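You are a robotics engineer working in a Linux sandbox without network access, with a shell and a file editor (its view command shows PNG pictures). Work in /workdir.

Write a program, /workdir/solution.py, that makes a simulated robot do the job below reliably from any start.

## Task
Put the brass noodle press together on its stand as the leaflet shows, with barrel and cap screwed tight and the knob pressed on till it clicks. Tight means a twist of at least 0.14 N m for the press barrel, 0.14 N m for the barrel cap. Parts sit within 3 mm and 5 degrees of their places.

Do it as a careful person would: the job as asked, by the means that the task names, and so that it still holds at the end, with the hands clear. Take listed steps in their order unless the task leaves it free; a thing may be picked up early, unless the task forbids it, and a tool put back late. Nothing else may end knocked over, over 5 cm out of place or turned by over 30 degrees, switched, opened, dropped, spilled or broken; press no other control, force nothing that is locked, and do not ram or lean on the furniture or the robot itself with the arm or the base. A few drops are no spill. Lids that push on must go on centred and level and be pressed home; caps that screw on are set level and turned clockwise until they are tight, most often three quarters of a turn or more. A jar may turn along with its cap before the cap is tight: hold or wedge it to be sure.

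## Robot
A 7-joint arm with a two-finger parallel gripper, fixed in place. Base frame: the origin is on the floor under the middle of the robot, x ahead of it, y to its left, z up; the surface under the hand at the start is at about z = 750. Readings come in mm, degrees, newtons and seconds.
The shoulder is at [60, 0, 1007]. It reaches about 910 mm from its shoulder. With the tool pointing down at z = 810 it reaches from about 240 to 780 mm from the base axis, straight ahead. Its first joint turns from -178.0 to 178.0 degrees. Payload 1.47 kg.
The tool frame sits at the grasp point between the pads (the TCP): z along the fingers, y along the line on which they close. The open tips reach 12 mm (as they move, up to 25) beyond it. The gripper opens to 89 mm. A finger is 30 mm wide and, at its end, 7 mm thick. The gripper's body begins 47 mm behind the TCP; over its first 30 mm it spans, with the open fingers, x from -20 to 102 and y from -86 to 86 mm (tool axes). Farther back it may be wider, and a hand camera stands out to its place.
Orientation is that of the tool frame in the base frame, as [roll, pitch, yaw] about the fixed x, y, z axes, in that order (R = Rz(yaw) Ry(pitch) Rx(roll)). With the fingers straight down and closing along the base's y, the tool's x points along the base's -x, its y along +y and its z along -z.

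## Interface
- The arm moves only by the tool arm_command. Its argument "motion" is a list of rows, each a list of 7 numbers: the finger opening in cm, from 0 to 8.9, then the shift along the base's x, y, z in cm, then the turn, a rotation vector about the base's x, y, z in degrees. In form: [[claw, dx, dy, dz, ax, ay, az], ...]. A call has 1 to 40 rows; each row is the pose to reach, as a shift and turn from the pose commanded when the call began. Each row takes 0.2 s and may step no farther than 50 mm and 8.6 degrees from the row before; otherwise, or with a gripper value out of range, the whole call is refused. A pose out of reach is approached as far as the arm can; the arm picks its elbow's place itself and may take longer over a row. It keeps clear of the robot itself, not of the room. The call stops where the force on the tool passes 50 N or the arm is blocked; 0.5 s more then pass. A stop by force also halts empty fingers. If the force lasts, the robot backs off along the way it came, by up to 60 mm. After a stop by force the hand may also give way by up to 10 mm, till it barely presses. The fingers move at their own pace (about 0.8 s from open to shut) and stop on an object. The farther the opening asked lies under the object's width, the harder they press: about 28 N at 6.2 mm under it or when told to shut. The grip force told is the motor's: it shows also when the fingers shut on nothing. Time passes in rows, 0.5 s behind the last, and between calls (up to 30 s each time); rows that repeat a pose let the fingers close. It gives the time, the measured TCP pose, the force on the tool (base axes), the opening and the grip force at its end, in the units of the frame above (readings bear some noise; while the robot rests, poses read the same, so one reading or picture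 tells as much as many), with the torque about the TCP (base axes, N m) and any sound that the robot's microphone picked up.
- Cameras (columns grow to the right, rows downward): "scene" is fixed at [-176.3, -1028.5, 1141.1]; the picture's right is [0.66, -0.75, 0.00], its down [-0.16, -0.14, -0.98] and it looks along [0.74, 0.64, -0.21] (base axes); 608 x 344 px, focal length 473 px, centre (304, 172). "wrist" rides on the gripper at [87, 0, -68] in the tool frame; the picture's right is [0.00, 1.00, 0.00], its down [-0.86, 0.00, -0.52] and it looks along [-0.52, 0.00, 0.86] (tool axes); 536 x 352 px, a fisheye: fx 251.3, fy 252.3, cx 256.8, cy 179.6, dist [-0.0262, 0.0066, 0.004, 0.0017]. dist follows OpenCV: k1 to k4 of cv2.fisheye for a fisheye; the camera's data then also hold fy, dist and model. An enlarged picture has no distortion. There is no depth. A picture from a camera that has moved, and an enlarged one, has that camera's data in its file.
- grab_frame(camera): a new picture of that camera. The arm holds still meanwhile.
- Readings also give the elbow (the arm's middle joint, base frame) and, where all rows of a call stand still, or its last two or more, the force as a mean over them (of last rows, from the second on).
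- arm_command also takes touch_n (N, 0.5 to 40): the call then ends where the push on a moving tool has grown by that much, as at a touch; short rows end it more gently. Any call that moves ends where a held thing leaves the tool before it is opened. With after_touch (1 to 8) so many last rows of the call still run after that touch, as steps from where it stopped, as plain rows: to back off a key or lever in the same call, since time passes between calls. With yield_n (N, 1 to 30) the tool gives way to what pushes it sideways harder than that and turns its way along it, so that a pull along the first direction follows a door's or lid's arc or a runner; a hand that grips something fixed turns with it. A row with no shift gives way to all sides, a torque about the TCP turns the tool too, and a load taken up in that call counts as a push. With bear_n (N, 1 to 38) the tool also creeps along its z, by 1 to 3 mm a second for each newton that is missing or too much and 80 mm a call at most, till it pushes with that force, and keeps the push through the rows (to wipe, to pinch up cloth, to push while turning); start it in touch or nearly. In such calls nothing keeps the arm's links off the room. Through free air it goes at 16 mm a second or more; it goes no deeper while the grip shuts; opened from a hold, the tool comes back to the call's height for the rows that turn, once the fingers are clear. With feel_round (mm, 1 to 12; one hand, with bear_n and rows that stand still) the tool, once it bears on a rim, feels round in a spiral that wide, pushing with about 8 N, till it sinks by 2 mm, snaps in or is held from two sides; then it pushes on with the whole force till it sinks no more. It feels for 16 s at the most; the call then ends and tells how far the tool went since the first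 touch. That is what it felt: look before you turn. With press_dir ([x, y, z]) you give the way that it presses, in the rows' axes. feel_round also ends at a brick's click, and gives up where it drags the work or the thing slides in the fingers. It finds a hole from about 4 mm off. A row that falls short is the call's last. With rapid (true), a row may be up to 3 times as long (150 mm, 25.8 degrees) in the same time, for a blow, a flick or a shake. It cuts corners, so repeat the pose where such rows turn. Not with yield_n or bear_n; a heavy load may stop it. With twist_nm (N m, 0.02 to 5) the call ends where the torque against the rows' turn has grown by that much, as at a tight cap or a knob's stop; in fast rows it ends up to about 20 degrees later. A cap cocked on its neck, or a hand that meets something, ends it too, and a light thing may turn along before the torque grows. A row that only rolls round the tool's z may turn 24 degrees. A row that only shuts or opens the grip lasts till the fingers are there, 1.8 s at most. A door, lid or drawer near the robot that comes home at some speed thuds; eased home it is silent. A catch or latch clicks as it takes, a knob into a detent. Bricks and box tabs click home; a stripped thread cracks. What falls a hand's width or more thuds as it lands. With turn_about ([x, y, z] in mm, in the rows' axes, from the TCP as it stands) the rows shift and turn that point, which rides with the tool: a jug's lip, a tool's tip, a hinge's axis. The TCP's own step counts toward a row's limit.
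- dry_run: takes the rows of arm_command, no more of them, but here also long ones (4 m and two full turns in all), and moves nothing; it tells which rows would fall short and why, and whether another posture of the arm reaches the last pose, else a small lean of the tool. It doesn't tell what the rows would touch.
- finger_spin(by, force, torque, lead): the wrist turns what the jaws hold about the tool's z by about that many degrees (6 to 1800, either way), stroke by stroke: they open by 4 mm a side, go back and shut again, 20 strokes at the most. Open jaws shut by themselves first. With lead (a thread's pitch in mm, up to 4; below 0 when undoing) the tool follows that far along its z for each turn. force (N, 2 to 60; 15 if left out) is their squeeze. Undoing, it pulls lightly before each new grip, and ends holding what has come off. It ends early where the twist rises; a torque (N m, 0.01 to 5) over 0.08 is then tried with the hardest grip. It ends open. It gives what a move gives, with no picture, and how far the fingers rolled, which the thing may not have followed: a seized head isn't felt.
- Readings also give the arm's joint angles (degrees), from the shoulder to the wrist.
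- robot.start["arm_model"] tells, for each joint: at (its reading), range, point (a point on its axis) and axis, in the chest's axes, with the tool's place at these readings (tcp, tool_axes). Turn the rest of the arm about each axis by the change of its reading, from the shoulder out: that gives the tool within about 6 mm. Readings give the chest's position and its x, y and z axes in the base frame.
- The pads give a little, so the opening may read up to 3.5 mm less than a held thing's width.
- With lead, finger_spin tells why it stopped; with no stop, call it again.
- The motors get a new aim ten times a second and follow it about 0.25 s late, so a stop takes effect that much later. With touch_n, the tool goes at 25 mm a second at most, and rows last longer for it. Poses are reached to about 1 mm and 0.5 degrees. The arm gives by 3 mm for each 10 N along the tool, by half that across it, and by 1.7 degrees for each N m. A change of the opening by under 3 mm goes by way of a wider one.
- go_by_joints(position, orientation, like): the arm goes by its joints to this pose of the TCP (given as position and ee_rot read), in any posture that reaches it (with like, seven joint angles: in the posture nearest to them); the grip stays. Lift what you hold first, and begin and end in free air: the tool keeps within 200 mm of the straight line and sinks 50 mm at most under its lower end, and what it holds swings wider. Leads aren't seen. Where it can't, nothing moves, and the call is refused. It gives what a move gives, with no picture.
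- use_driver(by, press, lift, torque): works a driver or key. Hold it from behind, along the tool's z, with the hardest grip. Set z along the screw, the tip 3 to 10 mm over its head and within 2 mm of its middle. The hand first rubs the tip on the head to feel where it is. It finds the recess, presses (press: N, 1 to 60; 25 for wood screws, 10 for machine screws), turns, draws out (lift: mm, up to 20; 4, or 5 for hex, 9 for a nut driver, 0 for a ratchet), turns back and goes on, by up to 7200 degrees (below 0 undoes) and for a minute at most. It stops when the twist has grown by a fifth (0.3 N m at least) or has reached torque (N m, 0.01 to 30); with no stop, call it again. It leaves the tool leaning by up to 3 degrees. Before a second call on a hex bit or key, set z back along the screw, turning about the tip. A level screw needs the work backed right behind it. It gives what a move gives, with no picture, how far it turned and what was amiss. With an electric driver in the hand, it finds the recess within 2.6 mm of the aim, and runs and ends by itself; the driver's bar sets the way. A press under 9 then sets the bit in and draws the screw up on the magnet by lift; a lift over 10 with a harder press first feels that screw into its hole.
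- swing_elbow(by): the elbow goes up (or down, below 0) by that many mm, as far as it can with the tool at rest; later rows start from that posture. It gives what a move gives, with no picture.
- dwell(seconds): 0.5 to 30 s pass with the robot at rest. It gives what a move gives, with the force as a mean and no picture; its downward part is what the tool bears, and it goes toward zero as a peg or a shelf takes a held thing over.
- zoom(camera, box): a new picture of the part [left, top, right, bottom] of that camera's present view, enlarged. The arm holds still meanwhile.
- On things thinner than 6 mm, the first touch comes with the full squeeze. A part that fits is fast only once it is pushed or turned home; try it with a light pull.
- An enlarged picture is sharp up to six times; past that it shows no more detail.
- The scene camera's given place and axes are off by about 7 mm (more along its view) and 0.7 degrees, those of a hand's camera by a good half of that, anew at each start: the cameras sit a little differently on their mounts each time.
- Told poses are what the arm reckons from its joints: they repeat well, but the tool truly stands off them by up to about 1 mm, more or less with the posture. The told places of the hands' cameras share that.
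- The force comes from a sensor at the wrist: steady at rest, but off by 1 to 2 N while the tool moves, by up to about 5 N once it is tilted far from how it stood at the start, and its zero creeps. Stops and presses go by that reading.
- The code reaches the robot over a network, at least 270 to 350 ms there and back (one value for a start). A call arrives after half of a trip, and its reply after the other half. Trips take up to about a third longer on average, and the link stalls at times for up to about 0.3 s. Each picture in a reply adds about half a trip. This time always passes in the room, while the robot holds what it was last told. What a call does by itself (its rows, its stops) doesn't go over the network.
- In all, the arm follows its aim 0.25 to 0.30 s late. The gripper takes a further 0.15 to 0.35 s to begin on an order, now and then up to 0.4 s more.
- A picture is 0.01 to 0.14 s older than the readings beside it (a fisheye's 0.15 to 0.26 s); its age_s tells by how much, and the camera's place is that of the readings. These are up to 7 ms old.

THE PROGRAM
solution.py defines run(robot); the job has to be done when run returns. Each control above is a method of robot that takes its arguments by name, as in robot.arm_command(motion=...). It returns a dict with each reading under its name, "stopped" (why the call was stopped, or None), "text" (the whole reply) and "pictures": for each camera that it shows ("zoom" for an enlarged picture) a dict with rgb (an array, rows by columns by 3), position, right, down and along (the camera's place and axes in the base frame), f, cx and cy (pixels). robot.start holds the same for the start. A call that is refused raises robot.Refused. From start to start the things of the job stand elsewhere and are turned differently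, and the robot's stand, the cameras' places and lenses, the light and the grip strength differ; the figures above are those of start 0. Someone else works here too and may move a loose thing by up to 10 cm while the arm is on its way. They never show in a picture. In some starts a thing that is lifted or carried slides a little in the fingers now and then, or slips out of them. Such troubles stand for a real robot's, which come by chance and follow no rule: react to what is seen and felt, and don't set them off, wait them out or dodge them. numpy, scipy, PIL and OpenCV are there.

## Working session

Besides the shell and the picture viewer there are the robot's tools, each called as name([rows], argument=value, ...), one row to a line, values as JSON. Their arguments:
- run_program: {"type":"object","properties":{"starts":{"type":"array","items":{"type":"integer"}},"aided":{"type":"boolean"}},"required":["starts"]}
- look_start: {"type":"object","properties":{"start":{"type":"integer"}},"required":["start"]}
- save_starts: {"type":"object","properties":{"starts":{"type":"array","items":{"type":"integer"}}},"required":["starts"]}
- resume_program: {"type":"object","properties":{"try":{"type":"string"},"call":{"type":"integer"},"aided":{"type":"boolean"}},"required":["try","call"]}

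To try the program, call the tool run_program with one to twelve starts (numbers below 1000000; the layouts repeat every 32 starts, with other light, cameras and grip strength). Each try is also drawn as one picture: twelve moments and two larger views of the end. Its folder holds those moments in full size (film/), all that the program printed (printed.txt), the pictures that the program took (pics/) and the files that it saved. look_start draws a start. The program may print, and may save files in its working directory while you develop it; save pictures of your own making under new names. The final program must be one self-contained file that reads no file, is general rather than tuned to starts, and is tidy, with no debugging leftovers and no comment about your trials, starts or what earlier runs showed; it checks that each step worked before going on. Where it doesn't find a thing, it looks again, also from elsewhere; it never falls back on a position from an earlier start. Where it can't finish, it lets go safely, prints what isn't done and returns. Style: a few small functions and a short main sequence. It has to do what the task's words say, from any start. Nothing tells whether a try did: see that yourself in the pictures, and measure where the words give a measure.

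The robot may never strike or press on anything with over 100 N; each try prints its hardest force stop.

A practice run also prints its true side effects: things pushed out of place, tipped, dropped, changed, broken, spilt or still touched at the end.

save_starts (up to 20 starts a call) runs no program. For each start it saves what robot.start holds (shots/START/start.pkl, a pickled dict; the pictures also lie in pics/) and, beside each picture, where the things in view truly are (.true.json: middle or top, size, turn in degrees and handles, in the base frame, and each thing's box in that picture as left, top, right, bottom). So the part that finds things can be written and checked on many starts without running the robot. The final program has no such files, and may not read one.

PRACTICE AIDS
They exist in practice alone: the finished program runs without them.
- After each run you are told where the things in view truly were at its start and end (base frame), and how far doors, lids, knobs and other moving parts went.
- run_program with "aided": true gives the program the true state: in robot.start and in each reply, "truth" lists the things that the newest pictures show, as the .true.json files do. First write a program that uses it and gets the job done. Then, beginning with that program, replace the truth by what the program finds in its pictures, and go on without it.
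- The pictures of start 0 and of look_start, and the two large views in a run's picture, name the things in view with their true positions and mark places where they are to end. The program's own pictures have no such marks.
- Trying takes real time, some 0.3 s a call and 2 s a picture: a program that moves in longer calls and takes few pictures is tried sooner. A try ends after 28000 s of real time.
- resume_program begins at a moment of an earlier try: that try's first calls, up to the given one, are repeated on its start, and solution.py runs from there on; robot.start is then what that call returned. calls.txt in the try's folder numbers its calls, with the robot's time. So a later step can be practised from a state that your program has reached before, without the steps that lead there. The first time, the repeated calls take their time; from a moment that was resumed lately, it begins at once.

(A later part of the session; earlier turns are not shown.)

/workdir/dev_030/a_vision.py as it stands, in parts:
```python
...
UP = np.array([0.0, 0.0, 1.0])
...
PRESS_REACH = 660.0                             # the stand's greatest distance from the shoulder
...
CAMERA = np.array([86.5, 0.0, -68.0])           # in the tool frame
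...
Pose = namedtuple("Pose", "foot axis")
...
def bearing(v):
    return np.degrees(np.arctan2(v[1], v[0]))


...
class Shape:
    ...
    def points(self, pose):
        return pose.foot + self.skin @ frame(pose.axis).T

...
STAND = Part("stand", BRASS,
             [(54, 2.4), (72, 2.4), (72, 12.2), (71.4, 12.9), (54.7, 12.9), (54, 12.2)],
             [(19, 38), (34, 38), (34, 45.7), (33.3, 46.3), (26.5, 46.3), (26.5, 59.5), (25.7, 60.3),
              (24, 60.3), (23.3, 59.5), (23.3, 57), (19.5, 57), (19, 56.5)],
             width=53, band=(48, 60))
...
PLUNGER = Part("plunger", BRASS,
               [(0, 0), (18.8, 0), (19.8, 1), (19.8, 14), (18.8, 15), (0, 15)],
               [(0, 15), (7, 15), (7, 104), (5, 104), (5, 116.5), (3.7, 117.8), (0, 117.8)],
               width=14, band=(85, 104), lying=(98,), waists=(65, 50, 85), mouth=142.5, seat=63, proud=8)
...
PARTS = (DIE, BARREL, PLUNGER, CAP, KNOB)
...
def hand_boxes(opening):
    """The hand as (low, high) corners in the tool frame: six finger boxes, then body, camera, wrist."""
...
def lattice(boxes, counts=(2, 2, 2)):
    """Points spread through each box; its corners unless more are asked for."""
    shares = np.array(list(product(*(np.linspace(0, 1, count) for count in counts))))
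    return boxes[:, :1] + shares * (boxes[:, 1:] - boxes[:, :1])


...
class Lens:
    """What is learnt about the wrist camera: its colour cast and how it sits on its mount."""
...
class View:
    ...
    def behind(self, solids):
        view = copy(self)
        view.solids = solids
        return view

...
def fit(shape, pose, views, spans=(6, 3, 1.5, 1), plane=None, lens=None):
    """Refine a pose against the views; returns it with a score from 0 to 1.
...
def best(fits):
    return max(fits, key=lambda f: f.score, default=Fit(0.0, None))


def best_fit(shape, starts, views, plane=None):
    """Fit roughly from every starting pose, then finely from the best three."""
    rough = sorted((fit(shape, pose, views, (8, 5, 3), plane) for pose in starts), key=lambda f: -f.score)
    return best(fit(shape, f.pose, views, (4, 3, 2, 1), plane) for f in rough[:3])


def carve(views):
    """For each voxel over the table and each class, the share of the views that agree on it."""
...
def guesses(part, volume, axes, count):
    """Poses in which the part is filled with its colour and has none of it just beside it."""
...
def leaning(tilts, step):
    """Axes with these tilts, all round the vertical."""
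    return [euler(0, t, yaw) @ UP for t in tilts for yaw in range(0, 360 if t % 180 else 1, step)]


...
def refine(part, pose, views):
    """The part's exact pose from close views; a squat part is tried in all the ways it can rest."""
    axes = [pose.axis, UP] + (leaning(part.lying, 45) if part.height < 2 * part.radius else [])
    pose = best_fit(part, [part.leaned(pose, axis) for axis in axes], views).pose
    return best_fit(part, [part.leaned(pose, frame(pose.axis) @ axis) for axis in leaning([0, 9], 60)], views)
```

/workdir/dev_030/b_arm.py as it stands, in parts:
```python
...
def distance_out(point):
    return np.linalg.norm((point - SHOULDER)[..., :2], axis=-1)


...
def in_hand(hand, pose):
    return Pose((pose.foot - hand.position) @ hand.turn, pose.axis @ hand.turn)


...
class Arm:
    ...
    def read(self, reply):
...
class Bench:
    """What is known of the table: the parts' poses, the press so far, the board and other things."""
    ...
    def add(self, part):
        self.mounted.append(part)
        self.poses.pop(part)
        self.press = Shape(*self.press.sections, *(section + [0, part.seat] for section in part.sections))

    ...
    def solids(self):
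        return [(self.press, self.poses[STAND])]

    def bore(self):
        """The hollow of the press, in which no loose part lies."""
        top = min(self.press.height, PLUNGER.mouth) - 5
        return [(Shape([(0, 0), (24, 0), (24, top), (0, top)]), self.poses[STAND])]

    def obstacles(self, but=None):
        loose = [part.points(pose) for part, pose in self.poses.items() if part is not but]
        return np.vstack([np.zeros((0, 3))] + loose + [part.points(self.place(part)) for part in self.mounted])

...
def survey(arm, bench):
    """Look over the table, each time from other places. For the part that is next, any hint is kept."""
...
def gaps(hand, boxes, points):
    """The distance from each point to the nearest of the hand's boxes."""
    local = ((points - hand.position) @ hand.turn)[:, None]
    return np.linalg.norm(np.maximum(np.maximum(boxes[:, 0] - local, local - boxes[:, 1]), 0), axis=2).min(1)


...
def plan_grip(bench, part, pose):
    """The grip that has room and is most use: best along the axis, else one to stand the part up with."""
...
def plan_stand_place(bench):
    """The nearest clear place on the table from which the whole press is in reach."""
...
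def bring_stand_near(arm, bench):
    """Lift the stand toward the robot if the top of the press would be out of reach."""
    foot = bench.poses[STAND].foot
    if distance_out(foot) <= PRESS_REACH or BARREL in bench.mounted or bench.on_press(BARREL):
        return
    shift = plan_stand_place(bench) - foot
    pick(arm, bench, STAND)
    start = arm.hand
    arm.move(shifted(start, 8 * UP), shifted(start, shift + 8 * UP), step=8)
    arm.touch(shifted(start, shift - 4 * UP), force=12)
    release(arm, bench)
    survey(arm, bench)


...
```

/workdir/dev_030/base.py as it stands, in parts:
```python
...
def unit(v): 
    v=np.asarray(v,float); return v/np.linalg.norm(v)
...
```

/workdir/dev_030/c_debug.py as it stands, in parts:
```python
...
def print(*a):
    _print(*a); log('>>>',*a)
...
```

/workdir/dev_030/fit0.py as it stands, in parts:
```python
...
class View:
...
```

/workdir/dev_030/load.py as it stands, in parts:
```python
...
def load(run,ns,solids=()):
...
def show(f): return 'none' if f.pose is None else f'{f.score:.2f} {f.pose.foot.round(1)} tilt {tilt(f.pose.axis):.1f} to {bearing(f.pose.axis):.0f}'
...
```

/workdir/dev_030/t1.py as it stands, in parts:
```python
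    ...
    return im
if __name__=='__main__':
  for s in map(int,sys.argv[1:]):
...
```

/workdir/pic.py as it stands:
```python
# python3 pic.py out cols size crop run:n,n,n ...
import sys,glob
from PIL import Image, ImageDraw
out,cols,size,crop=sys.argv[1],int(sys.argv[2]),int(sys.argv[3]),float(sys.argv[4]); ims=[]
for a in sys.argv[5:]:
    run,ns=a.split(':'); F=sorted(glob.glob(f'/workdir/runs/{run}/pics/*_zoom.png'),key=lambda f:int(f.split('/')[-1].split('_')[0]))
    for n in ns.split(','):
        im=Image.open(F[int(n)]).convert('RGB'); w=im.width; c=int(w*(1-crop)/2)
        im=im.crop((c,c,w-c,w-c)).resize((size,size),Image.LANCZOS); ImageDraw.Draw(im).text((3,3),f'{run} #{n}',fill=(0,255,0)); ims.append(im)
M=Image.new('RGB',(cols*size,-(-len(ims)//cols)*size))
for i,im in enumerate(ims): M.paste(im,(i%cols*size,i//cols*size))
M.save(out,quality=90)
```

View /tmp/m.png

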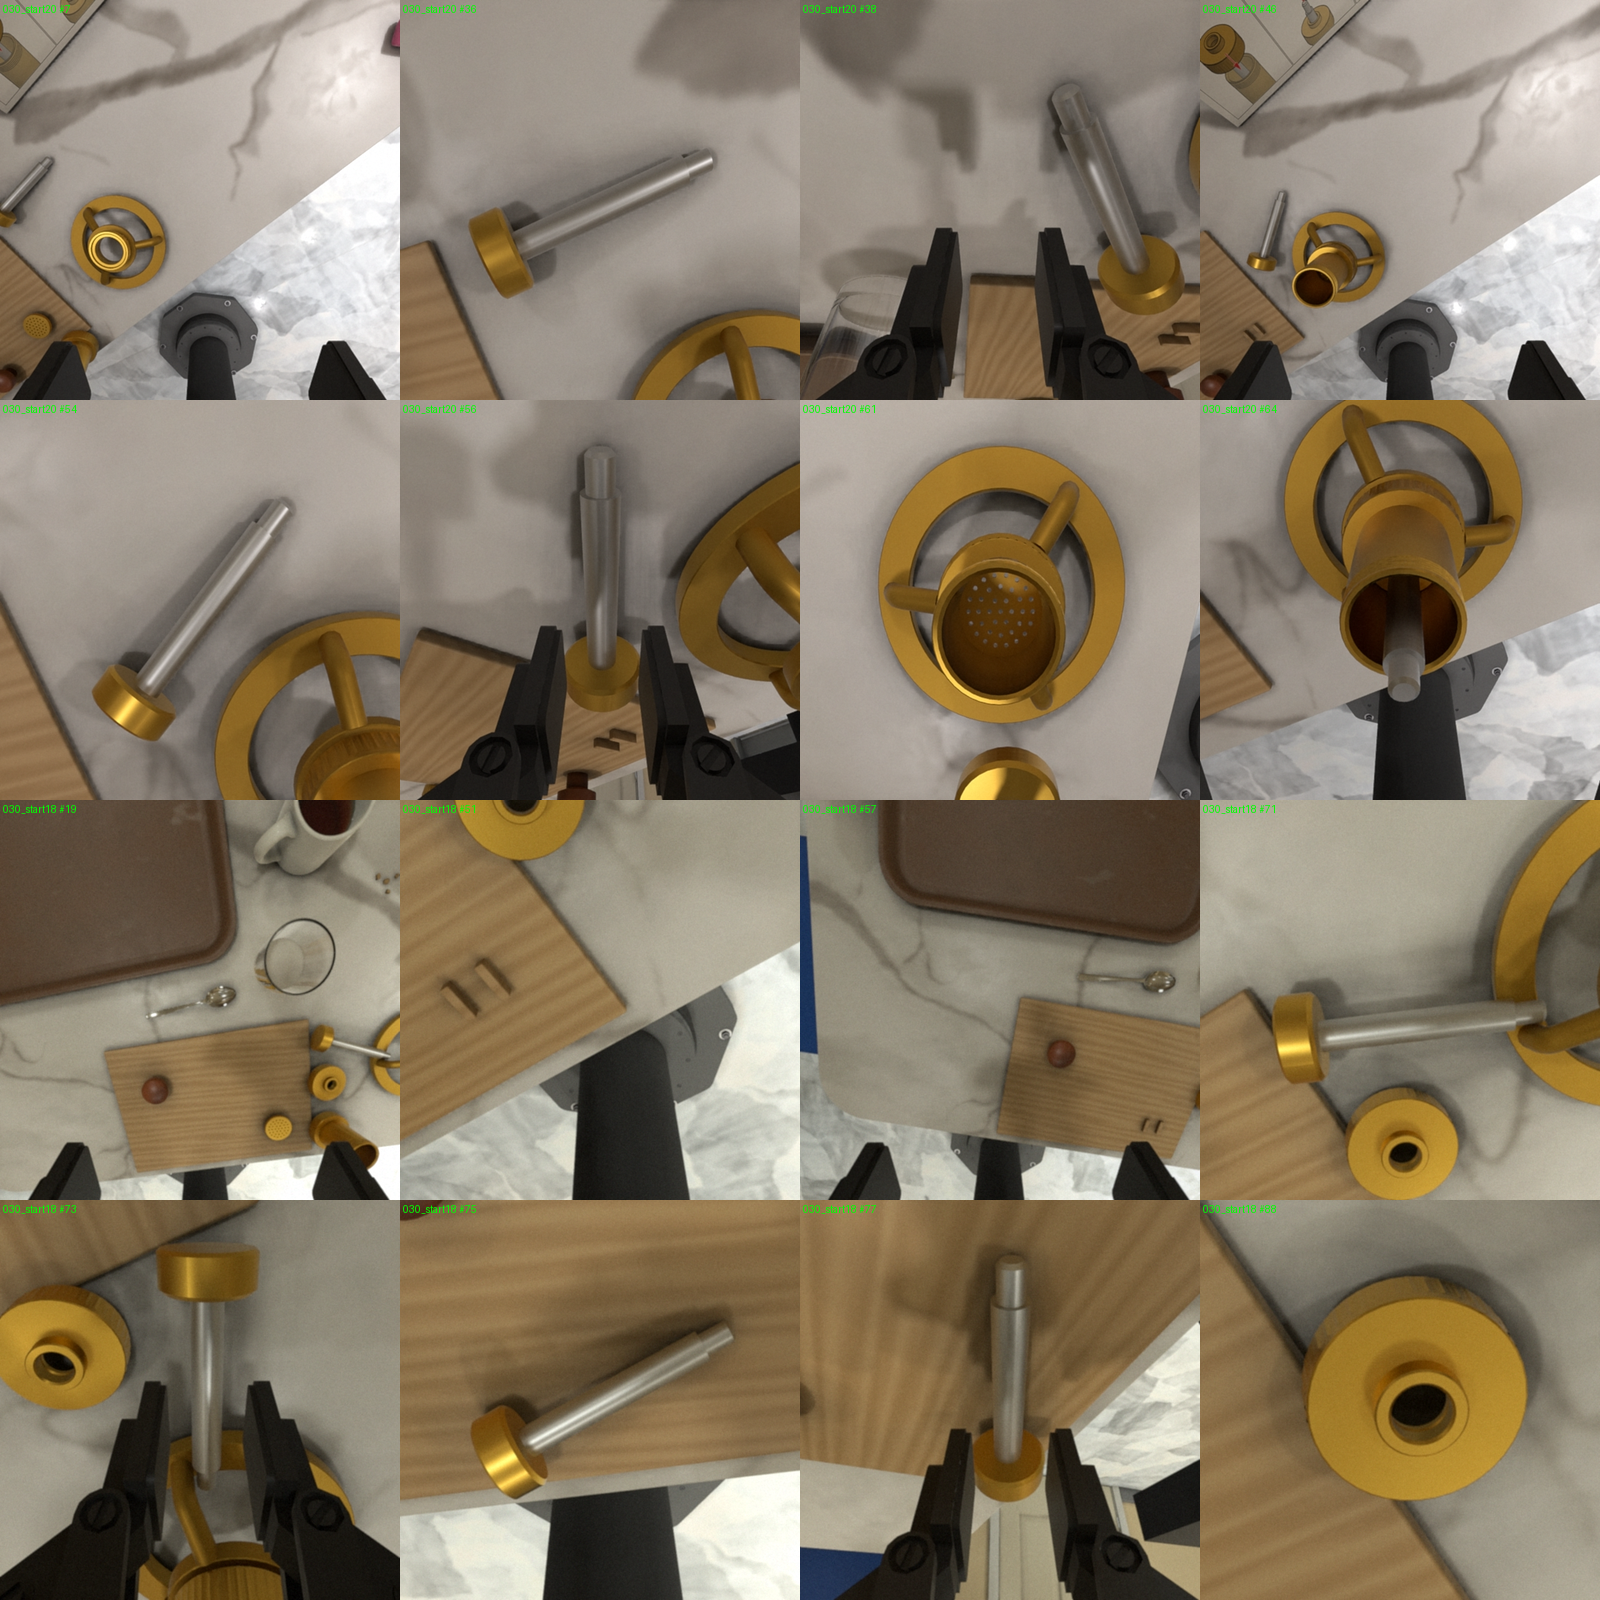

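```bash
cd /workdir && cat dev/load.py dev/t9.py; ls runs/030_start18/pics | head; cat runs/030_start18/pics/$(ls runs/030_start18/pics | grep zoom | grep json | head -1); cat runs/030_start18/pics/000_wrist.json
```

```text
import sys, glob, pickle, numpy as np, cv2
from PIL import Image
src=open('/workdir/dev/a_vision.py').read()+''.join(l for l in open('/workdir/dev/b_arm.py') if '# DEBUG' not in l)
exec(compile(src,'sol','exec'))
np.set_printoptions(suppress=True,precision=2,linewidth=160)
def load(run,ns,solids=()):
    P=pickle.load(open(f'/workdir/runs/{run}/meta.pkl','rb')); F=sorted(glob.glob(f'/workdir/runs/{run}/pics/*_zoom.png'),key=lambda f:int(f.split('/')[-1].split('_')[0]))
    out=[]
    for n in ns:
        m=P[n]; m['rgb']=np.array(Image.open(F[n]).convert('RGB'))
        lens=Lens.__new__(Lens); lens.cast,lens.shift,lens.turn=m['cast'],m['shift'],m['turn']
        if out: lens=out[0].lens
        fingers=m['p']+lattice(hand_boxes(m['opening'])[:6])@m['R'].T
        out.append(View(m,lens,fingers,solids))
    return out
def show(f): return 'none' if f.pose is None else f'{f.score:.2f} {f.pose.foot.round(1)} tilt {tilt(f.pose.axis):.1f} to {bearing(f.pose.axis):.0f}'
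def overlay(views,shape,pose,path):
    ims=[]
    for v in views:
        im=v.picture['rgb'].copy()
        for p in v.project(v.edges(shape,pose,1)[0]): cv2.circle(im,tuple(int(round(float(c))) for c in p),1,(0,255,255),-1)
        ims.append(im)
    Image.fromarray(np.hstack(ims)).save(path)
# offline: redo a survey (by its log time) and plan a grip:  t9.py RUN TIME
exec(open('/workdir/dev/load.py').read().replace("if '# DEBUG' not in l","if '# DEBUG' not in l or 'log(\"grip\"' in l"))
import re,time
log=print
for arg in sys.argv[1:]:
    run,T=arg.split(':'); T=float(T)
    L=open(f'/workdir/runs/{run}/log.txt').read().split('\n'); P=pickle.load(open(f'/workdir/runs/{run}/meta.pkl','rb'))
    L=[l for l in L if 'stops so far' not in l]
    i=[k for k,l in enumerate(L) if l.startswith(f'{T:.0f} stand')][0]; l=L[i]; name=L[i+1].split()[2]
    last=max(n for n,m in enumerate(P) if m['t']<=T+.6); ns=list(range(last-4,last+1)); n=last-5
    while n>=0 and P[n]['p'][2]>1080 and 'tag' not in P[n] and len(ns)<17: ns.append(n); n-=1
    V=load(run,[last+1]+ns)[1:]; k=[p.name for p in PARTS].index(name)
    b=Bench(); b.poses[STAND]=Pose(np.array(re.search(r'\[(.*?)\]',l).group(1).split(),float),UP)
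    for p in PARTS[:k]: b.poses[p]=None; b.add(p)
    scan=lambda *a:list(V); find_stand=lambda *a:[]
    t=time.time(); survey(None,b); part=PARTS[k]; print(run,part.name,show(fit(part,b.poses[part],V,(1,))),round(time.time()-t),'s')
    for _ in range(1):
        h,bite=plan_grip(b,part,b.poses[part]); b.failed_grips.append(h); print('    ',in_hand(h,b.poses[part]).foot.round(1),round(tilt(-h.turn[:,2])))
000_scene.json
000_scene.png
000_wrist.json
000_wrist.png
007_zoom.json
007_zoom.png
010_zoom.json
010_zoom.png
013_zoom.json
013_zoom.png
{"position": [503.2, 45.1, 1167.7], "right": [-0.9406, 0.3397, -0.001], "down": [0.2896, 0.8035, 0.5201], "along": [0.1775, 0.489, -0.8541], "f": 367.3, "cx": 267.2, "cy": 384.6, "age_s": 0.249}{"position": [281.9, -42.2, 1180.6], "right": [-0.0007, 1.0, -0.0], "down": [0.8558, 0.0007, 0.5173], "along": [0.5173, 0.0003, -0.8558], "f": 251.3, "cx": 256.8, "cy": 179.6, "fy": 252.3, "dist": [-0.0262, 0.0066, 0.004, 0.0017], "model": "fisheye", "age_s": 0.233}
```

```bash
cd /workdir && python3 pic.py /tmp/m.png 3 536 1 030_start18:6,7,8,21,22,23
```

```text
(no output)
```

View /tmp/m.png

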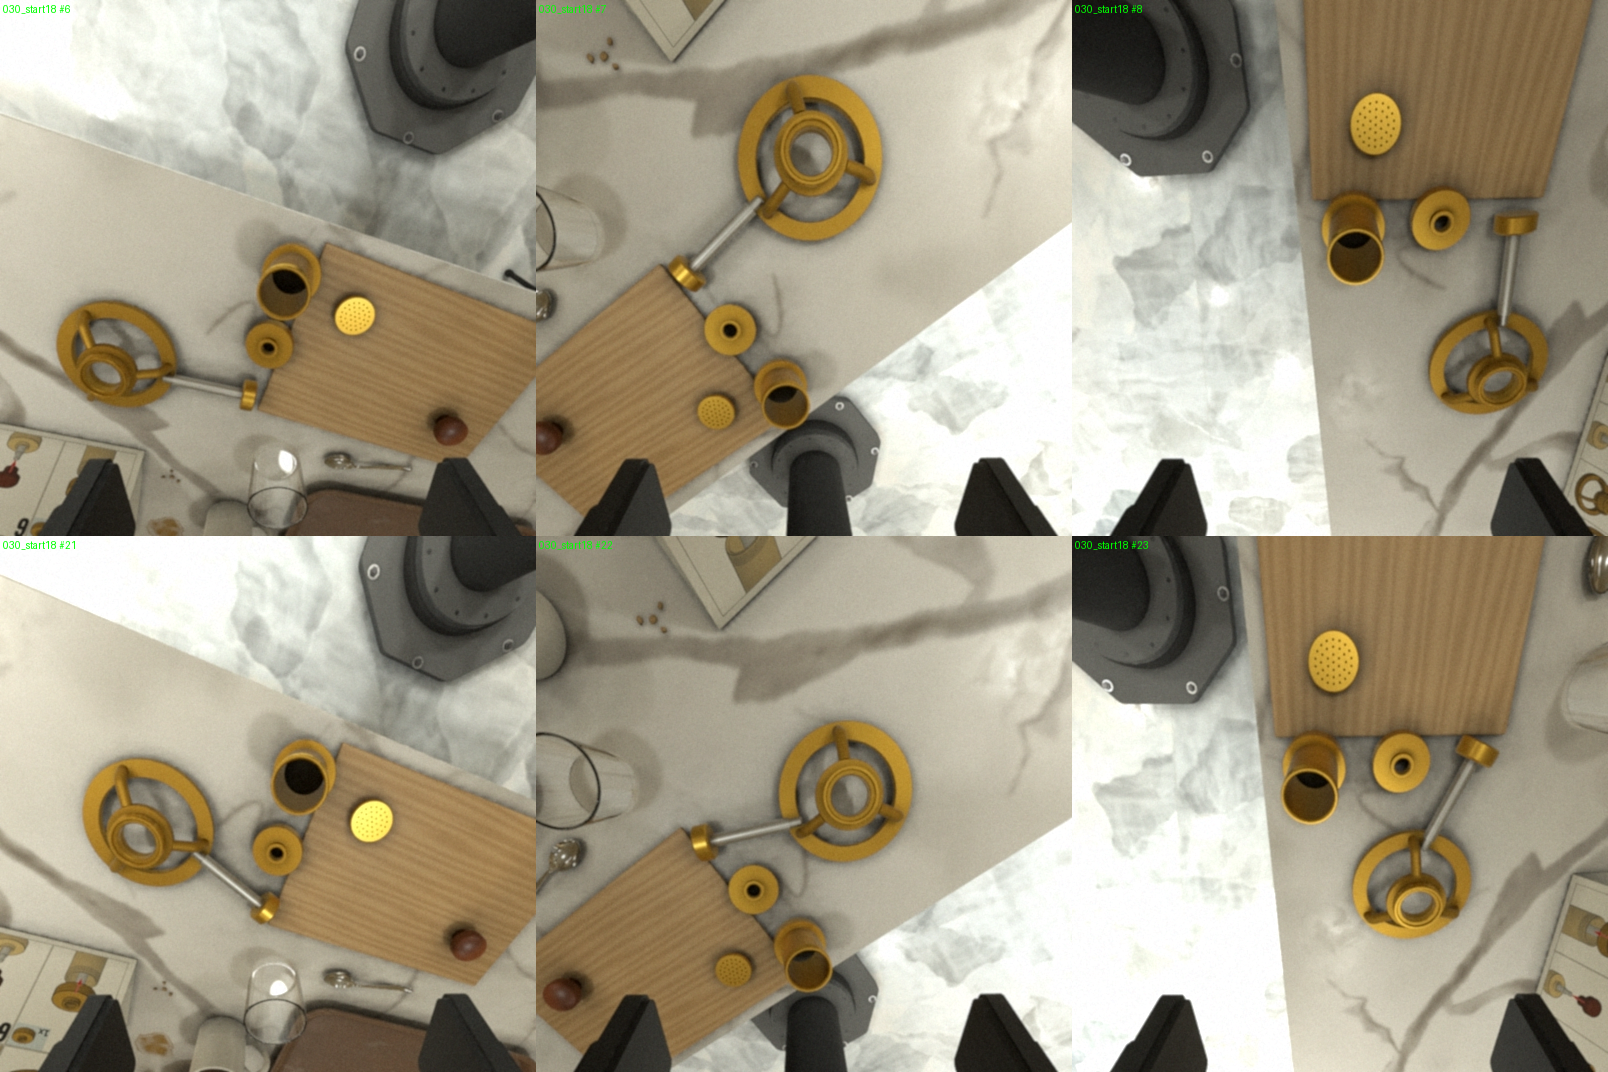

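```bash
cd /workdir && cat > dev/t10.py <<'E'
# offline first survey from a clean run's pics:  t10.py RUN[:first picture] ...
exec(open('/workdir/dev/load.py').read().replace("if '# DEBUG' not in l","if '# DEBUG' not in l or 'log(\"grip\"' in l or 'log(\"survey\"' in l or 'log(\"stand\"' in l"))
import json,time
def log(*a,**k): print('  ',*[show(x) if isinstance(x,Fit) else x for x in a],flush=True)
MOUNT=np.array([[0,1,0],[-0.8558,0,-0.5173],[-0.5173,0,0.8558]])
def load_clean(run,ns,lens=None,opening=88.8):
    F=sorted(glob.glob(f'/workdir/runs/{run}/pics/*_zoom.png'),key=lambda f:int(f.split('/')[-1].split('_')[0]))
    lens=lens or Lens(np.array(Image.open(f'/workdir/runs/{run}/pics/000_wrist.png').convert('RGB'))); out=[]
    for n in ns:
        m={k:np.array(v) if isinstance(v,list) else v for k,v in json.load(open(F[n][:-3]+'json')).items()}; m['rgb']=np.array(Image.open(F[n]).convert('RGB'))
        R=np.array([m[k] for k in('right','down','along')]).T@MOUNT; p=m['position']-R@CAMERA
        out.append(View(m,lens,p+lattice(hand_boxes(opening)[:6])@R.T))
    return out
class FakeArm: pass
def offline_survey(run,first=0):
    global scan,look_around
    V=load_clean(run,range(first,first+14)); arm=FakeArm(); arm.lens=V[0].lens; b=Bench()
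    scan=lambda *a:list(V[:9]); look_around=lambda *a:list(V[9:])
    survey(arm,b); return b,V
if __name__=='__main__':
    for arg in sys.argv[1:]:
        run,_,first=arg.partition(':'); print(arg); t=time.time()
        b,V=offline_survey(run,int(first or 0)); print('   took',round(time.time()-t))
        if distance_out(b.poses[STAND].foot)>PRESS_REACH:
            print('   stand to',plan_stand_place(b).round(), {p.name:round(np.linalg.norm((p.points(q)-b.poses[STAND].foot)[:,:2],axis=1).min()-72) for p,q in b.poses.items() if p is not STAND})
E
(python3 dev/t10.py 030_start18 030_start18:15 030_start16 030_start17 030_start19 030_start20 030_start21 > /tmp/a.txt 2>&1 &) ; OMP_NUM_THREADS=1 python3 dev/t10.py 030_start22 030_start23 030_start24 030_start25 030_start26 030_start27 > /tmp/b.txt 2>&1; sleep 45; cat /tmp/a.txt /tmp/b.txt
```

```text
030_start18
   stand 0.43 [ 619.5 -446.4  750. ] tilt 0.0 to -37 [-2.11 -0.6   1.57] [-0.5  -0.23  0.36]
   survey die 0.39 [ 480.7 -189.9  767.9] tilt 4.3 to -24
   survey barrel 0.39 [ 458.6 -271.2  755.8] tilt 8.6 to -106
   survey plunger 0.33 [ 460.3 -260.5  759.2] tilt 1.8 to 12
   survey cap 0.46 [ 544.4 -269.   755.8] tilt 14.7 to -89
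   survey knob 0.35 [591.5  -2.9 757.9] tilt 14.0 to -126
   took 49
   stand to [ 569. -411.  750.] {'die': 197, 'barrel': 133, 'plunger': 153, 'cap': 90, 'knob': 347}
030_start18:15
   stand 0.44 [ 571.2 -412.4  750. ] tilt 0.0 to -44 [-2.47 -0.14  1.72] [-0.46 -0.11  0.26]
   survey die 0.42 [ 479.3 -184.9  769.3] tilt 9.1 to 53
   survey barrel 0.41 [ 459.9 -269.7  755.5] tilt 8.0 to -104
   survey plunger 0.30 [ 449.5 -264.9  766.9] tilt 1.1 to 124
   survey cap 0.44 [ 545.5 -265.7  755.7] tilt 12.9 to -81
   survey knob 0.35 [579.3   6.6 757.4] tilt 9.4 to -115
   took 48
030_start16
   stand 0.48 [ 669.9 -285.1  750. ] tilt 0.0 to -26 [-6.21 -3.11  8.84] [-0.15  0.02 -0.26]
   survey die 0.52 [584.7 -32.2 766. ] tilt 2.1 to -133
   survey barrel 0.45 [715.1 -71.3 759.4] tilt 0.7 to -46
   survey plunger 0.52 [583.4  99.6 760.7] tilt 0.1 to 126
   survey cap 0.50 [595.5 238.1 755.7] tilt 17.3 to 82
   survey knob 0.42 [686.9 193.5 756.5] tilt 7.7 to -83
   took 45
   stand to [ 650. -280.  750.] {'die': 172, 'barrel': 115, 'plunger': 302, 'cap': 430, 'knob': 383}
030_start17
   stand 0.60 [ 551.6 -290.2  750. ] tilt 0.0 to 170 [ 3.78 -3.9  -6.33] [-0.06  0.19  0.17]
   survey die 0.61 [481.3 -57.2 767.3] tilt 2.0 to 40
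   survey barrel 0.59 [578.1 -70.3 758.7] tilt 0.2 to 86
   survey plunger 0.58 [557.9  16.1 759.5] tilt 0.1 to 162
   survey cap 0.61 [468.1  97.1 759.9] tilt 2.8 to -132
   survey knob 0.50 [597.8 118.4 756.9] tilt 1.3 to -8
   took 47
030_start19
   stand 0.47 [ 504.8 -435.9  750. ] tilt 0.0 to 170 [-0.41 -6.85 -2.91] [-0.34 -0.01  0.01]
   survey die 0.48 [ 448.8 -209.5  766.7] tilt 5.6 to 31
   survey barrel 0.44 [ 523.3 -183.   759.9] tilt 0.2 to -166
   survey plunger 0.50 [433.3 133.1 749. ] tilt 0.4 to 104
   survey cap 0.51 [407.1 -47.2 758. ] tilt 1.5 to 123
   survey knob 0.44 [ 451.2 -342.5  784.4] tilt 179.8 to -56
   took 44
030_start20
   stand 0.51 [ 568.7 -239.1  750. ] tilt 0.0 to -58 [ 0.85 -0.05  6.03] [-0.56 -0.26  0.15]
   survey die 0.50 [552.5 -40.2 766.5] tilt 0.4 to 171
   survey barrel 0.34 [477.  -61.  754.3] tilt 7.8 to 177
   survey plunger 0.41 [ 707.1 -130.3  771. ] tilt 96.1 to -87
   survey cap 0.49 [622.7 233.5 749.6] tilt 5.9 to -139
   survey knob 0.41 [509.3  88.6 759.8] tilt 31.6 to -37
   took 52
030_start21
   stand 0.42 [ 653.1 -355.4  750. ] tilt 0.0 to -17 [ 1.04  2.69 -0.88] [-0.18  0.51 -0.38]
   survey die 0.45 [583.2   4.4 765.2] tilt 0.6 to -127
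   survey barrel 0.39 [566.8 196.1 759. ] tilt 0.9 to -11
   survey plunger 0.47 [672.8  50.8 760.4] tilt 0.1 to -54
   survey cap 0.44 [685.5 275.7 749.9] tilt 3.6 to 118
030_start22
   stand 0.57 [ 501.1 -267.7  750. ] tilt 0.0 to -15 [1.29 2.42 0.46] [ 0.53 -0.03  0.35]
   survey die 0.56 [502.6 -40.2 767. ] tilt 3.1 to 25
   survey barrel 0.55 [465.1 177.3 758.3] tilt 1.7 to -69
   survey plunger 0.54 [ 641.2 -170.7  750.3] tilt 0.2 to -39
   survey cap 0.57 [460.4  58.  759.1] tilt 1.7 to -173
   survey knob 0.42 [540.5 204.  755.4] tilt 8.9 to -77
   took 47
030_start23
   stand 0.54 [ 580.2 -357.4  750. ] tilt 0.0 to 6 [ 0.03 -0.27 -6.65] [-0.26  0.15  0.1 ]
   survey die 0.59 [503.  -91.2 767.1] tilt 0.5 to -120
   survey barrel 0.52 [ 630.1 -119.7  759. ] tilt 0.4 to 162
   survey plunger 0.53 [420.9  30.  749.9] tilt 0.0 to 145
   survey cap 0.59 [ 469.2 -234.   750.6] tilt 0.8 to 165
   survey knob 0.43 [595.4 -28.  757.2] tilt 3.9 to 180
   took 49
030_start24
   stand 0.49 [ 586.1 -367.5  750. ] tilt 0.0 to -39 [-1.86 -4.98  0.37] [-0.12  0.09 -0.  ]
   survey die 0.56 [ 503.  -139.5  767.4] tilt 4.7 to -84
   survey barrel 0.46 [ 593.1 -187.4  759.3] tilt 0.3 to -173
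   survey plunger 0.53 [604.1  26.4 760.5] tilt 0.1 to -161
   survey cap 0.54 [442.9  26.6 757.3] tilt 16.7 to 180
   survey knob 0.38 [520.3 121.6 755.8] tilt 7.8 to -87
   took 48
030_start25
   stand 0.52 [ 625.8 -326.3  750. ] tilt 0.0 to -12 [-3.3  -0.41 -0.97] [-0.33  0.23 -0.09]
   survey die 0.62 [ 494.2 -121.2  767.8] tilt 1.3 to -9
   survey barrel 0.55 [619.3 -68.7 759.1] tilt 0.3 to 158
   survey plunger 0.57 [626.2  23.  760.2] tilt 0.2 to -133
   survey cap 0.54 [469.1  58.3 760. ] tilt 2.9 to 178
   survey knob 0.38 [ 479.5 -227.7  749.5] tilt 2.1 to 165
   took 45
030_start26
   stand 0.56 [ 568.2 -221.   750. ] tilt 0.0 to 17 [-3.62 -4.23  1.4 ] [ 0.02 -0.24  0.04]
   survey die 0.63 [551.5   9.9 766.6] tilt 2.1 to -123
   survey barrel 0.56 [663.9 -38.8 758.6] tilt 0.3 to -155
   survey plunger 0.56 [503.7 226.5 758.7] tilt 0.2 to -72
   survey cap 0.60 [623.8 137.9 758.9] tilt 1.4 to 123
   survey knob 0.54 [651.5 343.5 784.3] tilt 179.9 to 33
   took 47
030_start27
   stand 0.56 [ 563.6 -252.1  750. ] tilt 0.0 to 43 [3.14 0.92 4.46] [ 0.04 -0.39  0.41]
   survey die 0.59 [446.3 -36.7 768.1] tilt 7.2 to 65
   survey barrel 0.54 [571.9 -69.4 758.6] tilt 0.2 to 145
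   survey plunger 0.45 [ 397.1 -138.4  770.5] tilt 97.3 to -86
   survey cap 0.57 [429.3 114.7 758.8] tilt 1.8 to 76
   survey knob 0.41 [507.7 230.  759.2] tilt 36.2 to -95
   took 48
```

```bash
cd /workdir; cat > /tmp/t.py <<'E'
__name__='x'
exec(open('/workdir/dev/t10.py').read())
for first,true in ((0,Pose(np.array([613.,-271,770]),unit(np.array([8,-58,0.])))),(15,None)):
    b,V=offline_survey('030_start18',first)
    V=[v.behind(b.solids()+b.bore()) for v in V]; vol=carve(V)
    if true: print('from truth',show(best_fit(PLUNGER,[true],V)))
    G=guesses(PLUNGER,vol,leaning([98],15),120)
    for i,g in enumerate(G):
        if i<10 or g.foot[0]>600 and g.foot[1]>-300: print(i,g.foot.round(),round(bearing(g.axis)),show(fit(PLUNGER,g,V,(8,5,3))))
E
python3 /tmp/t.py
```

```text
   stand 0.43 [ 619.5 -446.4  750. ] tilt 0.0 to -37 [-2.11 -0.6   1.57] [-0.5  -0.23  0.36]
   survey die 0.39 [ 480.7 -189.9  767.9] tilt 4.3 to -24
   survey barrel 0.39 [ 458.6 -271.2  755.8] tilt 8.6 to -106
   survey plunger 0.33 [ 460.3 -260.5  759.2] tilt 1.8 to 12
   survey cap 0.46 [ 544.4 -269.   755.8] tilt 14.7 to -89
   survey knob 0.35 [591.5  -2.9 757.9] tilt 14.0 to -126
from truth 0.36 [ 618.7 -270.1  769. ] tilt 90.3 to -87
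0 [ 620. -289.  768.] 90 0.21 [ 620.  -284.9  769.4] tilt 89.0 to 93
1 [ 566. -429.  769.] 165 0.00 [ 568.2 -433.6  751. ] tilt 100.7 to 164
2 [ 553. -464.  769.] 15 0.00 [ 555.  -468.9  755.1] tilt 89.3 to 16
3 [ 565. -447.  768.] 180 0.00 [ 566.8 -449.9  749.9] tilt 100.4 to -179
4 [ 620. -285.  773.] 105 0.20 [ 620.8 -284.6  770.3] tilt 91.0 to 100
5 [ 655. -386.  769.] -120 0.00 [ 658.8 -390.5  757.5] tilt 90.6 to -122
6 [ 674. -406.  769.] -150 0.00 [ 679.9 -412.5  756.6] tilt 95.3 to -151
7 [ 617. -268.  773.] -75 0.26 [ 618.5 -269.5  769.7] tilt 91.3 to -80
8 [ 617. -286.  773.] 75 0.18 [ 618.5 -286.4  769.9] tilt 88.7 to 81
9 [ 668. -397.  769.] -135 0.00 [ 672.7 -402.9  756. ] tilt 91.3 to -139
10 [ 619. -268.  773.] -90 0.27 [ 619.3 -270.   769.3] tilt 94.1 to -91
16 [ 619. -272.  772.] -105 0.19 [ 621.  -272.   769.4] tilt 94.0 to -102
18 [ 622. -284.  772.] 120 0.13 [ 622.9 -282.8  772.5] tilt 95.0 to 119
26 [ 613. -270.  777.] -60 0.16 [ 617.1 -269.1  770.1] tilt 89.9 to -69
70 [ 614. -284.  769.] 60 0.14 [ 616.7 -285.7  772.4] tilt 97.0 to 65
115 [ 612. -273.  776.] -45 0.13 [ 613.8 -269.8  770.8] tilt 95.2 to -45
   stand 0.44 [ 571.2 -412.4  750. ] tilt 0.0 to -44 [-2.47 -0.14  1.72] [-0.46 -0.11  0.26]
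   survey die 0.42 [ 479.3 -184.9  769.3] tilt 9.1 to 53
   survey barrel 0.41 [ 459.9 -269.7  755.5] tilt 8.0 to -104
   survey plunger 0.30 [ 449.5 -264.9  766.9] tilt 1.1 to 124
   survey cap 0.44 [ 545.5 -265.7  755.7] tilt 12.9 to -81
   survey knob 0.35 [579.3   6.6 757.4] tilt 9.4 to -115
0 [ 518. -397.  769.] 165 0.00 [ 518.5 -398.9  751. ] tilt 93.4 to 166
1 [ 525. -380.  769.] 150 0.00 [ 525.5 -382.3  764.3] tilt 98.4 to 146
2 [ 614. -264.  773.] 60 0.23 [ 616.1 -264.2  770.7] tilt 91.0 to 65
3 [ 623. -248.  772.] -105 0.25 [ 622.9 -249.9  770.2] tilt 90.4 to -107
4 [ 623. -250.  777.] -120 0.28 [ 622.4 -250.5  770.3] tilt 91.0 to -118
5 [ 517. -411.  768.] 180 0.00 [ 517.8 -412.7  750.1] tilt 96.1 to 180
6 [ 505. -428.  769.] 15 0.00 [ 505.2 -431.4  747.8] tilt 84.8 to 13
7 [ 504. -395.  768.] -15 0.00 [ 505.3 -396.   749.8] tilt 82.9 to -18
8 [ 513. -377.  769.] -30 0.00 [ 511.8 -378.5  750. ] tilt 83.4 to -29
9 [ 630. -378.  769.] -150 0.00 [ 633.3 -383.1  748.6] tilt 86.5 to -154
10 [ 617. -266.  773.] 75 0.24 [ 616.9 -264.8  771.3] tilt 92.5 to 70
18 [ 620. -265.  772.] 90 0.17 [ 620.8 -264.7  770.7] tilt 94.8 to 85
23 [ 624. -249.  773.] -135 0.15 [ 623.6 -250.5  770.1] tilt 94.2 to -132
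27 [ 614. -261.  769.] 45 0.20 [ 615.4 -264.1  771.2] tilt 90.8 to 60
29 [ 619. -248.  777.] -90 0.17 [ 622.2 -248.6  769.8] tilt 94.0 to -93
90 [ 615. -260.  769.] 30 0.14 [ 613.4 -260.5  769.2] tilt 95.2 to 34
113 [ 626. -250.  773.] -150 0.19 [ 626.6 -250.9  770.5] tilt 97.5 to -153
```

```bash
cd /workdir && cat > /tmp/t.py <<'E'
__name__='x'
exec(open('/workdir/dev/t10.py').read())
b,V=offline_survey('030_start20',39)
for ns,op in (([32,33,34],88.8),([53,54,55],88.8),([56],27),([61],14),([63,64,65],88.8)):
    W=load_clean('030_start20',ns,V[0].lens,op)
    print(ns,show(best(fit(STAND,Pose(np.array([x,y,750.]),UP),W,(5,3,2,1),UP) for x,y in((569,-239),(571,-249)))))
E
python3 /tmp/t.py; grep zoom runs/030_start24/calls.txt | awk '{printf "%d:%s(%s) ", NR-1, $2, $1}' | cut -c1-1300
```

```text
   stand 0.39 [ 568.8 -239.2  750. ] tilt 0.0 to -95 [0.71 0.12 6.1 ] [-0.54 -0.27  0.17]
   survey die 0.04 [624.  224.4 772.2] tilt 59.2 to -73
   survey barrel 0.21 [ 572.5 -235.3  836.3] tilt 103.7 to -108
   survey plunger 0.43 [ 630.2 -137.4  771.1] tilt 97.0 to -57
   survey cap 0.53 [621.2 232.8 754.9] tilt 12.2 to 91
   survey knob 0.42 [518.7  84.3 756.6] tilt 3.5 to -133
[32, 33, 34] 0.35 [ 568.9 -239.1  750. ] tilt 0.0 to -67
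[53, 54, 55] 0.42 [ 568.8 -239.1  750. ] tilt 0.0 to -114
[56] 0.55 [ 569.5 -240.   750. ] tilt 0.0 to 100
[61] 0.47 [ 571.2 -249.1  750. ] tilt 0.0 to 107
[63, 64, 65] 0.34 [ 571.  -249.3  750. ] tilt 0.0 to 2
0:10.2(6) 1:15.4(8) 2:20.3(10) 3:26.6(14) 4:31.6(16) 5:36.5(18) 6:42.7(22) 7:47.9(24) 8:52.8(26) 9:59.7(30) 10:63.4(32) 11:67.2(34) 12:71.1(36) 13:74.9(38) 14:107.8(40) 15:112.4(42) 16:116.9(44) 17:132.7(49) 18:141.2(53) 19:141.9(54) 20:158.0(62) 21:163.2(64) 22:168.2(66) 23:175.1(70) 24:180.2(72) 25:185.2(74) 26:192.4(78) 27:197.3(80) 28:202.3(82) 29:209.8(86) 30:213.5(88) 31:217.2(90) 32:221.0(92) 33:224.7(94) 34:256.9(96) 35:261.6(98) 36:266.2(100) 37:281.0(105) 38:302.7(114) 39:307.6(116) 40:312.6(118) 41:319.0(122) 42:323.9(124) 43:328.9(126) 44:335.3(130) 45:340.6(132) 46:345.5(134) 47:351.7(138) 48:356.9(140) 49:361.8(142) 50:369.8(146) 51:373.5(148) 52:377.3(150) 53:381.0(152) 54:384.8(154) 55:417.2(156) 56:422.0(158) 57:426.7(160) 58:439.1(165) 59:458.4(174) 60:463.7(176) 61:468.6(178) 62:475.1(182) 63:480.4(184) 64:485.4(186) 65:491.6(190) 66:496.7(192) 67:501.6(194) 68:508.6(198) 69:512.5(200) 70:516.3(202) 71:520.2(204) 72:524.1(206) 73:556.4(208) 74:561.0(210) 75:565.5(212) 76:569.5(214) 77:574.2(216) 78:579.0(218) 79:589.6(222) 80:599.8(226) 81:600.4(227) 82:612.1(233) 83:616.9(235) 84:621.8(237) 85:736.1(246) 86:740.6(248) 87:745.4(250) 88:751.2(252) 89:756.0(254) 90:760.5(256) 91:770.1(260) 92:781.5(264) 93:782.1(265) 94:798.1(272) 95:802.7(274) 96:807.2(276) 97:8
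```

```bash
cd /workdir && python3 pic.py /tmp/m.png 4 400 0.7 030_start24:34,35,36,37,55,56,57,58,73,74,75,80; cat > /tmp/t.py <<'E'
__name__='x'
exec(open('/workdir/dev/t10.py').read())
V=load_clean('030_start20',range(39,53)); arm=FakeArm(); arm.lens=V[0].lens; b=Bench()
for p in PARTS[:2]: b.poses[p]=None; b.add(p)
scan=lambda *a:list(V[:9]); look_around=lambda *a:list(V[9:])
survey(arm,b)
W=[v.behind(b.solids()) for v in load_clean('030_start20',[53,54,55],arm.lens)]
f=refine(PLUNGER,b.poses[PLUNGER],W); print(show(f))
h,bite=plan_grip(b,PLUNGER,f.pose); print(h.position,h.turn)
B=hand_boxes(27); O=b.obstacles(PLUNGER)
for i in range(9): print(i,gaps(h,B[i:i+1],O).min().round(1))
print('barrel top in hand',in_hand(h,Pose(b.poses[STAND].foot+142*UP,UP)))
pickle.dump(dict(poses={p.name:tuple(q) for p,q in b.poses.items()},board=b.board,spots=b.spots,clutter=b.clutter,h=tuple(h),pose=tuple(f.pose)),open('/tmp/b20.pkl','wb'))
E
python3 /tmp/t.py; sed -n 160,178p runs/030_start20/calls.txt
```

```text
   stand 0.50 [ 568.8 -239.3  750. ] tilt 0.0 to -162 [0.8  0.46 6.15] [-0.49 -0.27  0.15]
   survey plunger 0.44 [ 630.2 -137.3  771. ] tilt 97.0 to -57
   survey cap 0.54 [621.2 232.8 754.7] tilt 12.3 to 91
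   survey knob 0.42 [519.1  84.1 756.5] tilt 4.2 to -150
0.39 [ 629.8 -137.3  772.2] tilt 98.3 to -57
   grip plunger cost 166 bite 8.9 yaw -40 slant -83 rest 0
[ 659.43 -182.1   780.68] [[ 0.53 -0.83 -0.14]
 [-0.81 -0.55  0.22]
 [-0.26  0.   -0.97]]
0 13.6
1 11.7
2 13.3
3 48.6
4 50.0
5 61.9
6 31.0
7 70.9
8 54.0
barrel top in hand Pose(foot=array([ -31.04,  107.13, -106.93]), axis=array([-0.26,  0.  , -0.97]))
160 509.6 s arm_command
161 511.6 s arm_command
162 513.1 s go_by_joints
163 517.2 s arm_command
164 517.5 s zoom
165 520.6 s arm_command
166 522.6 s arm_command
167 528.3 s arm_command
168 533.2 s arm_command
169 534.4 s arm_command
170 536.8 s arm_command
171 538.5 s arm_command
172 540.0 s arm_command
173 544.9 s arm_command
174 546.3 s arm_command
175 546.8 s zoom
176 551.3 s arm_command
177 551.7 s zoom
178 556.2 s arm_command
```

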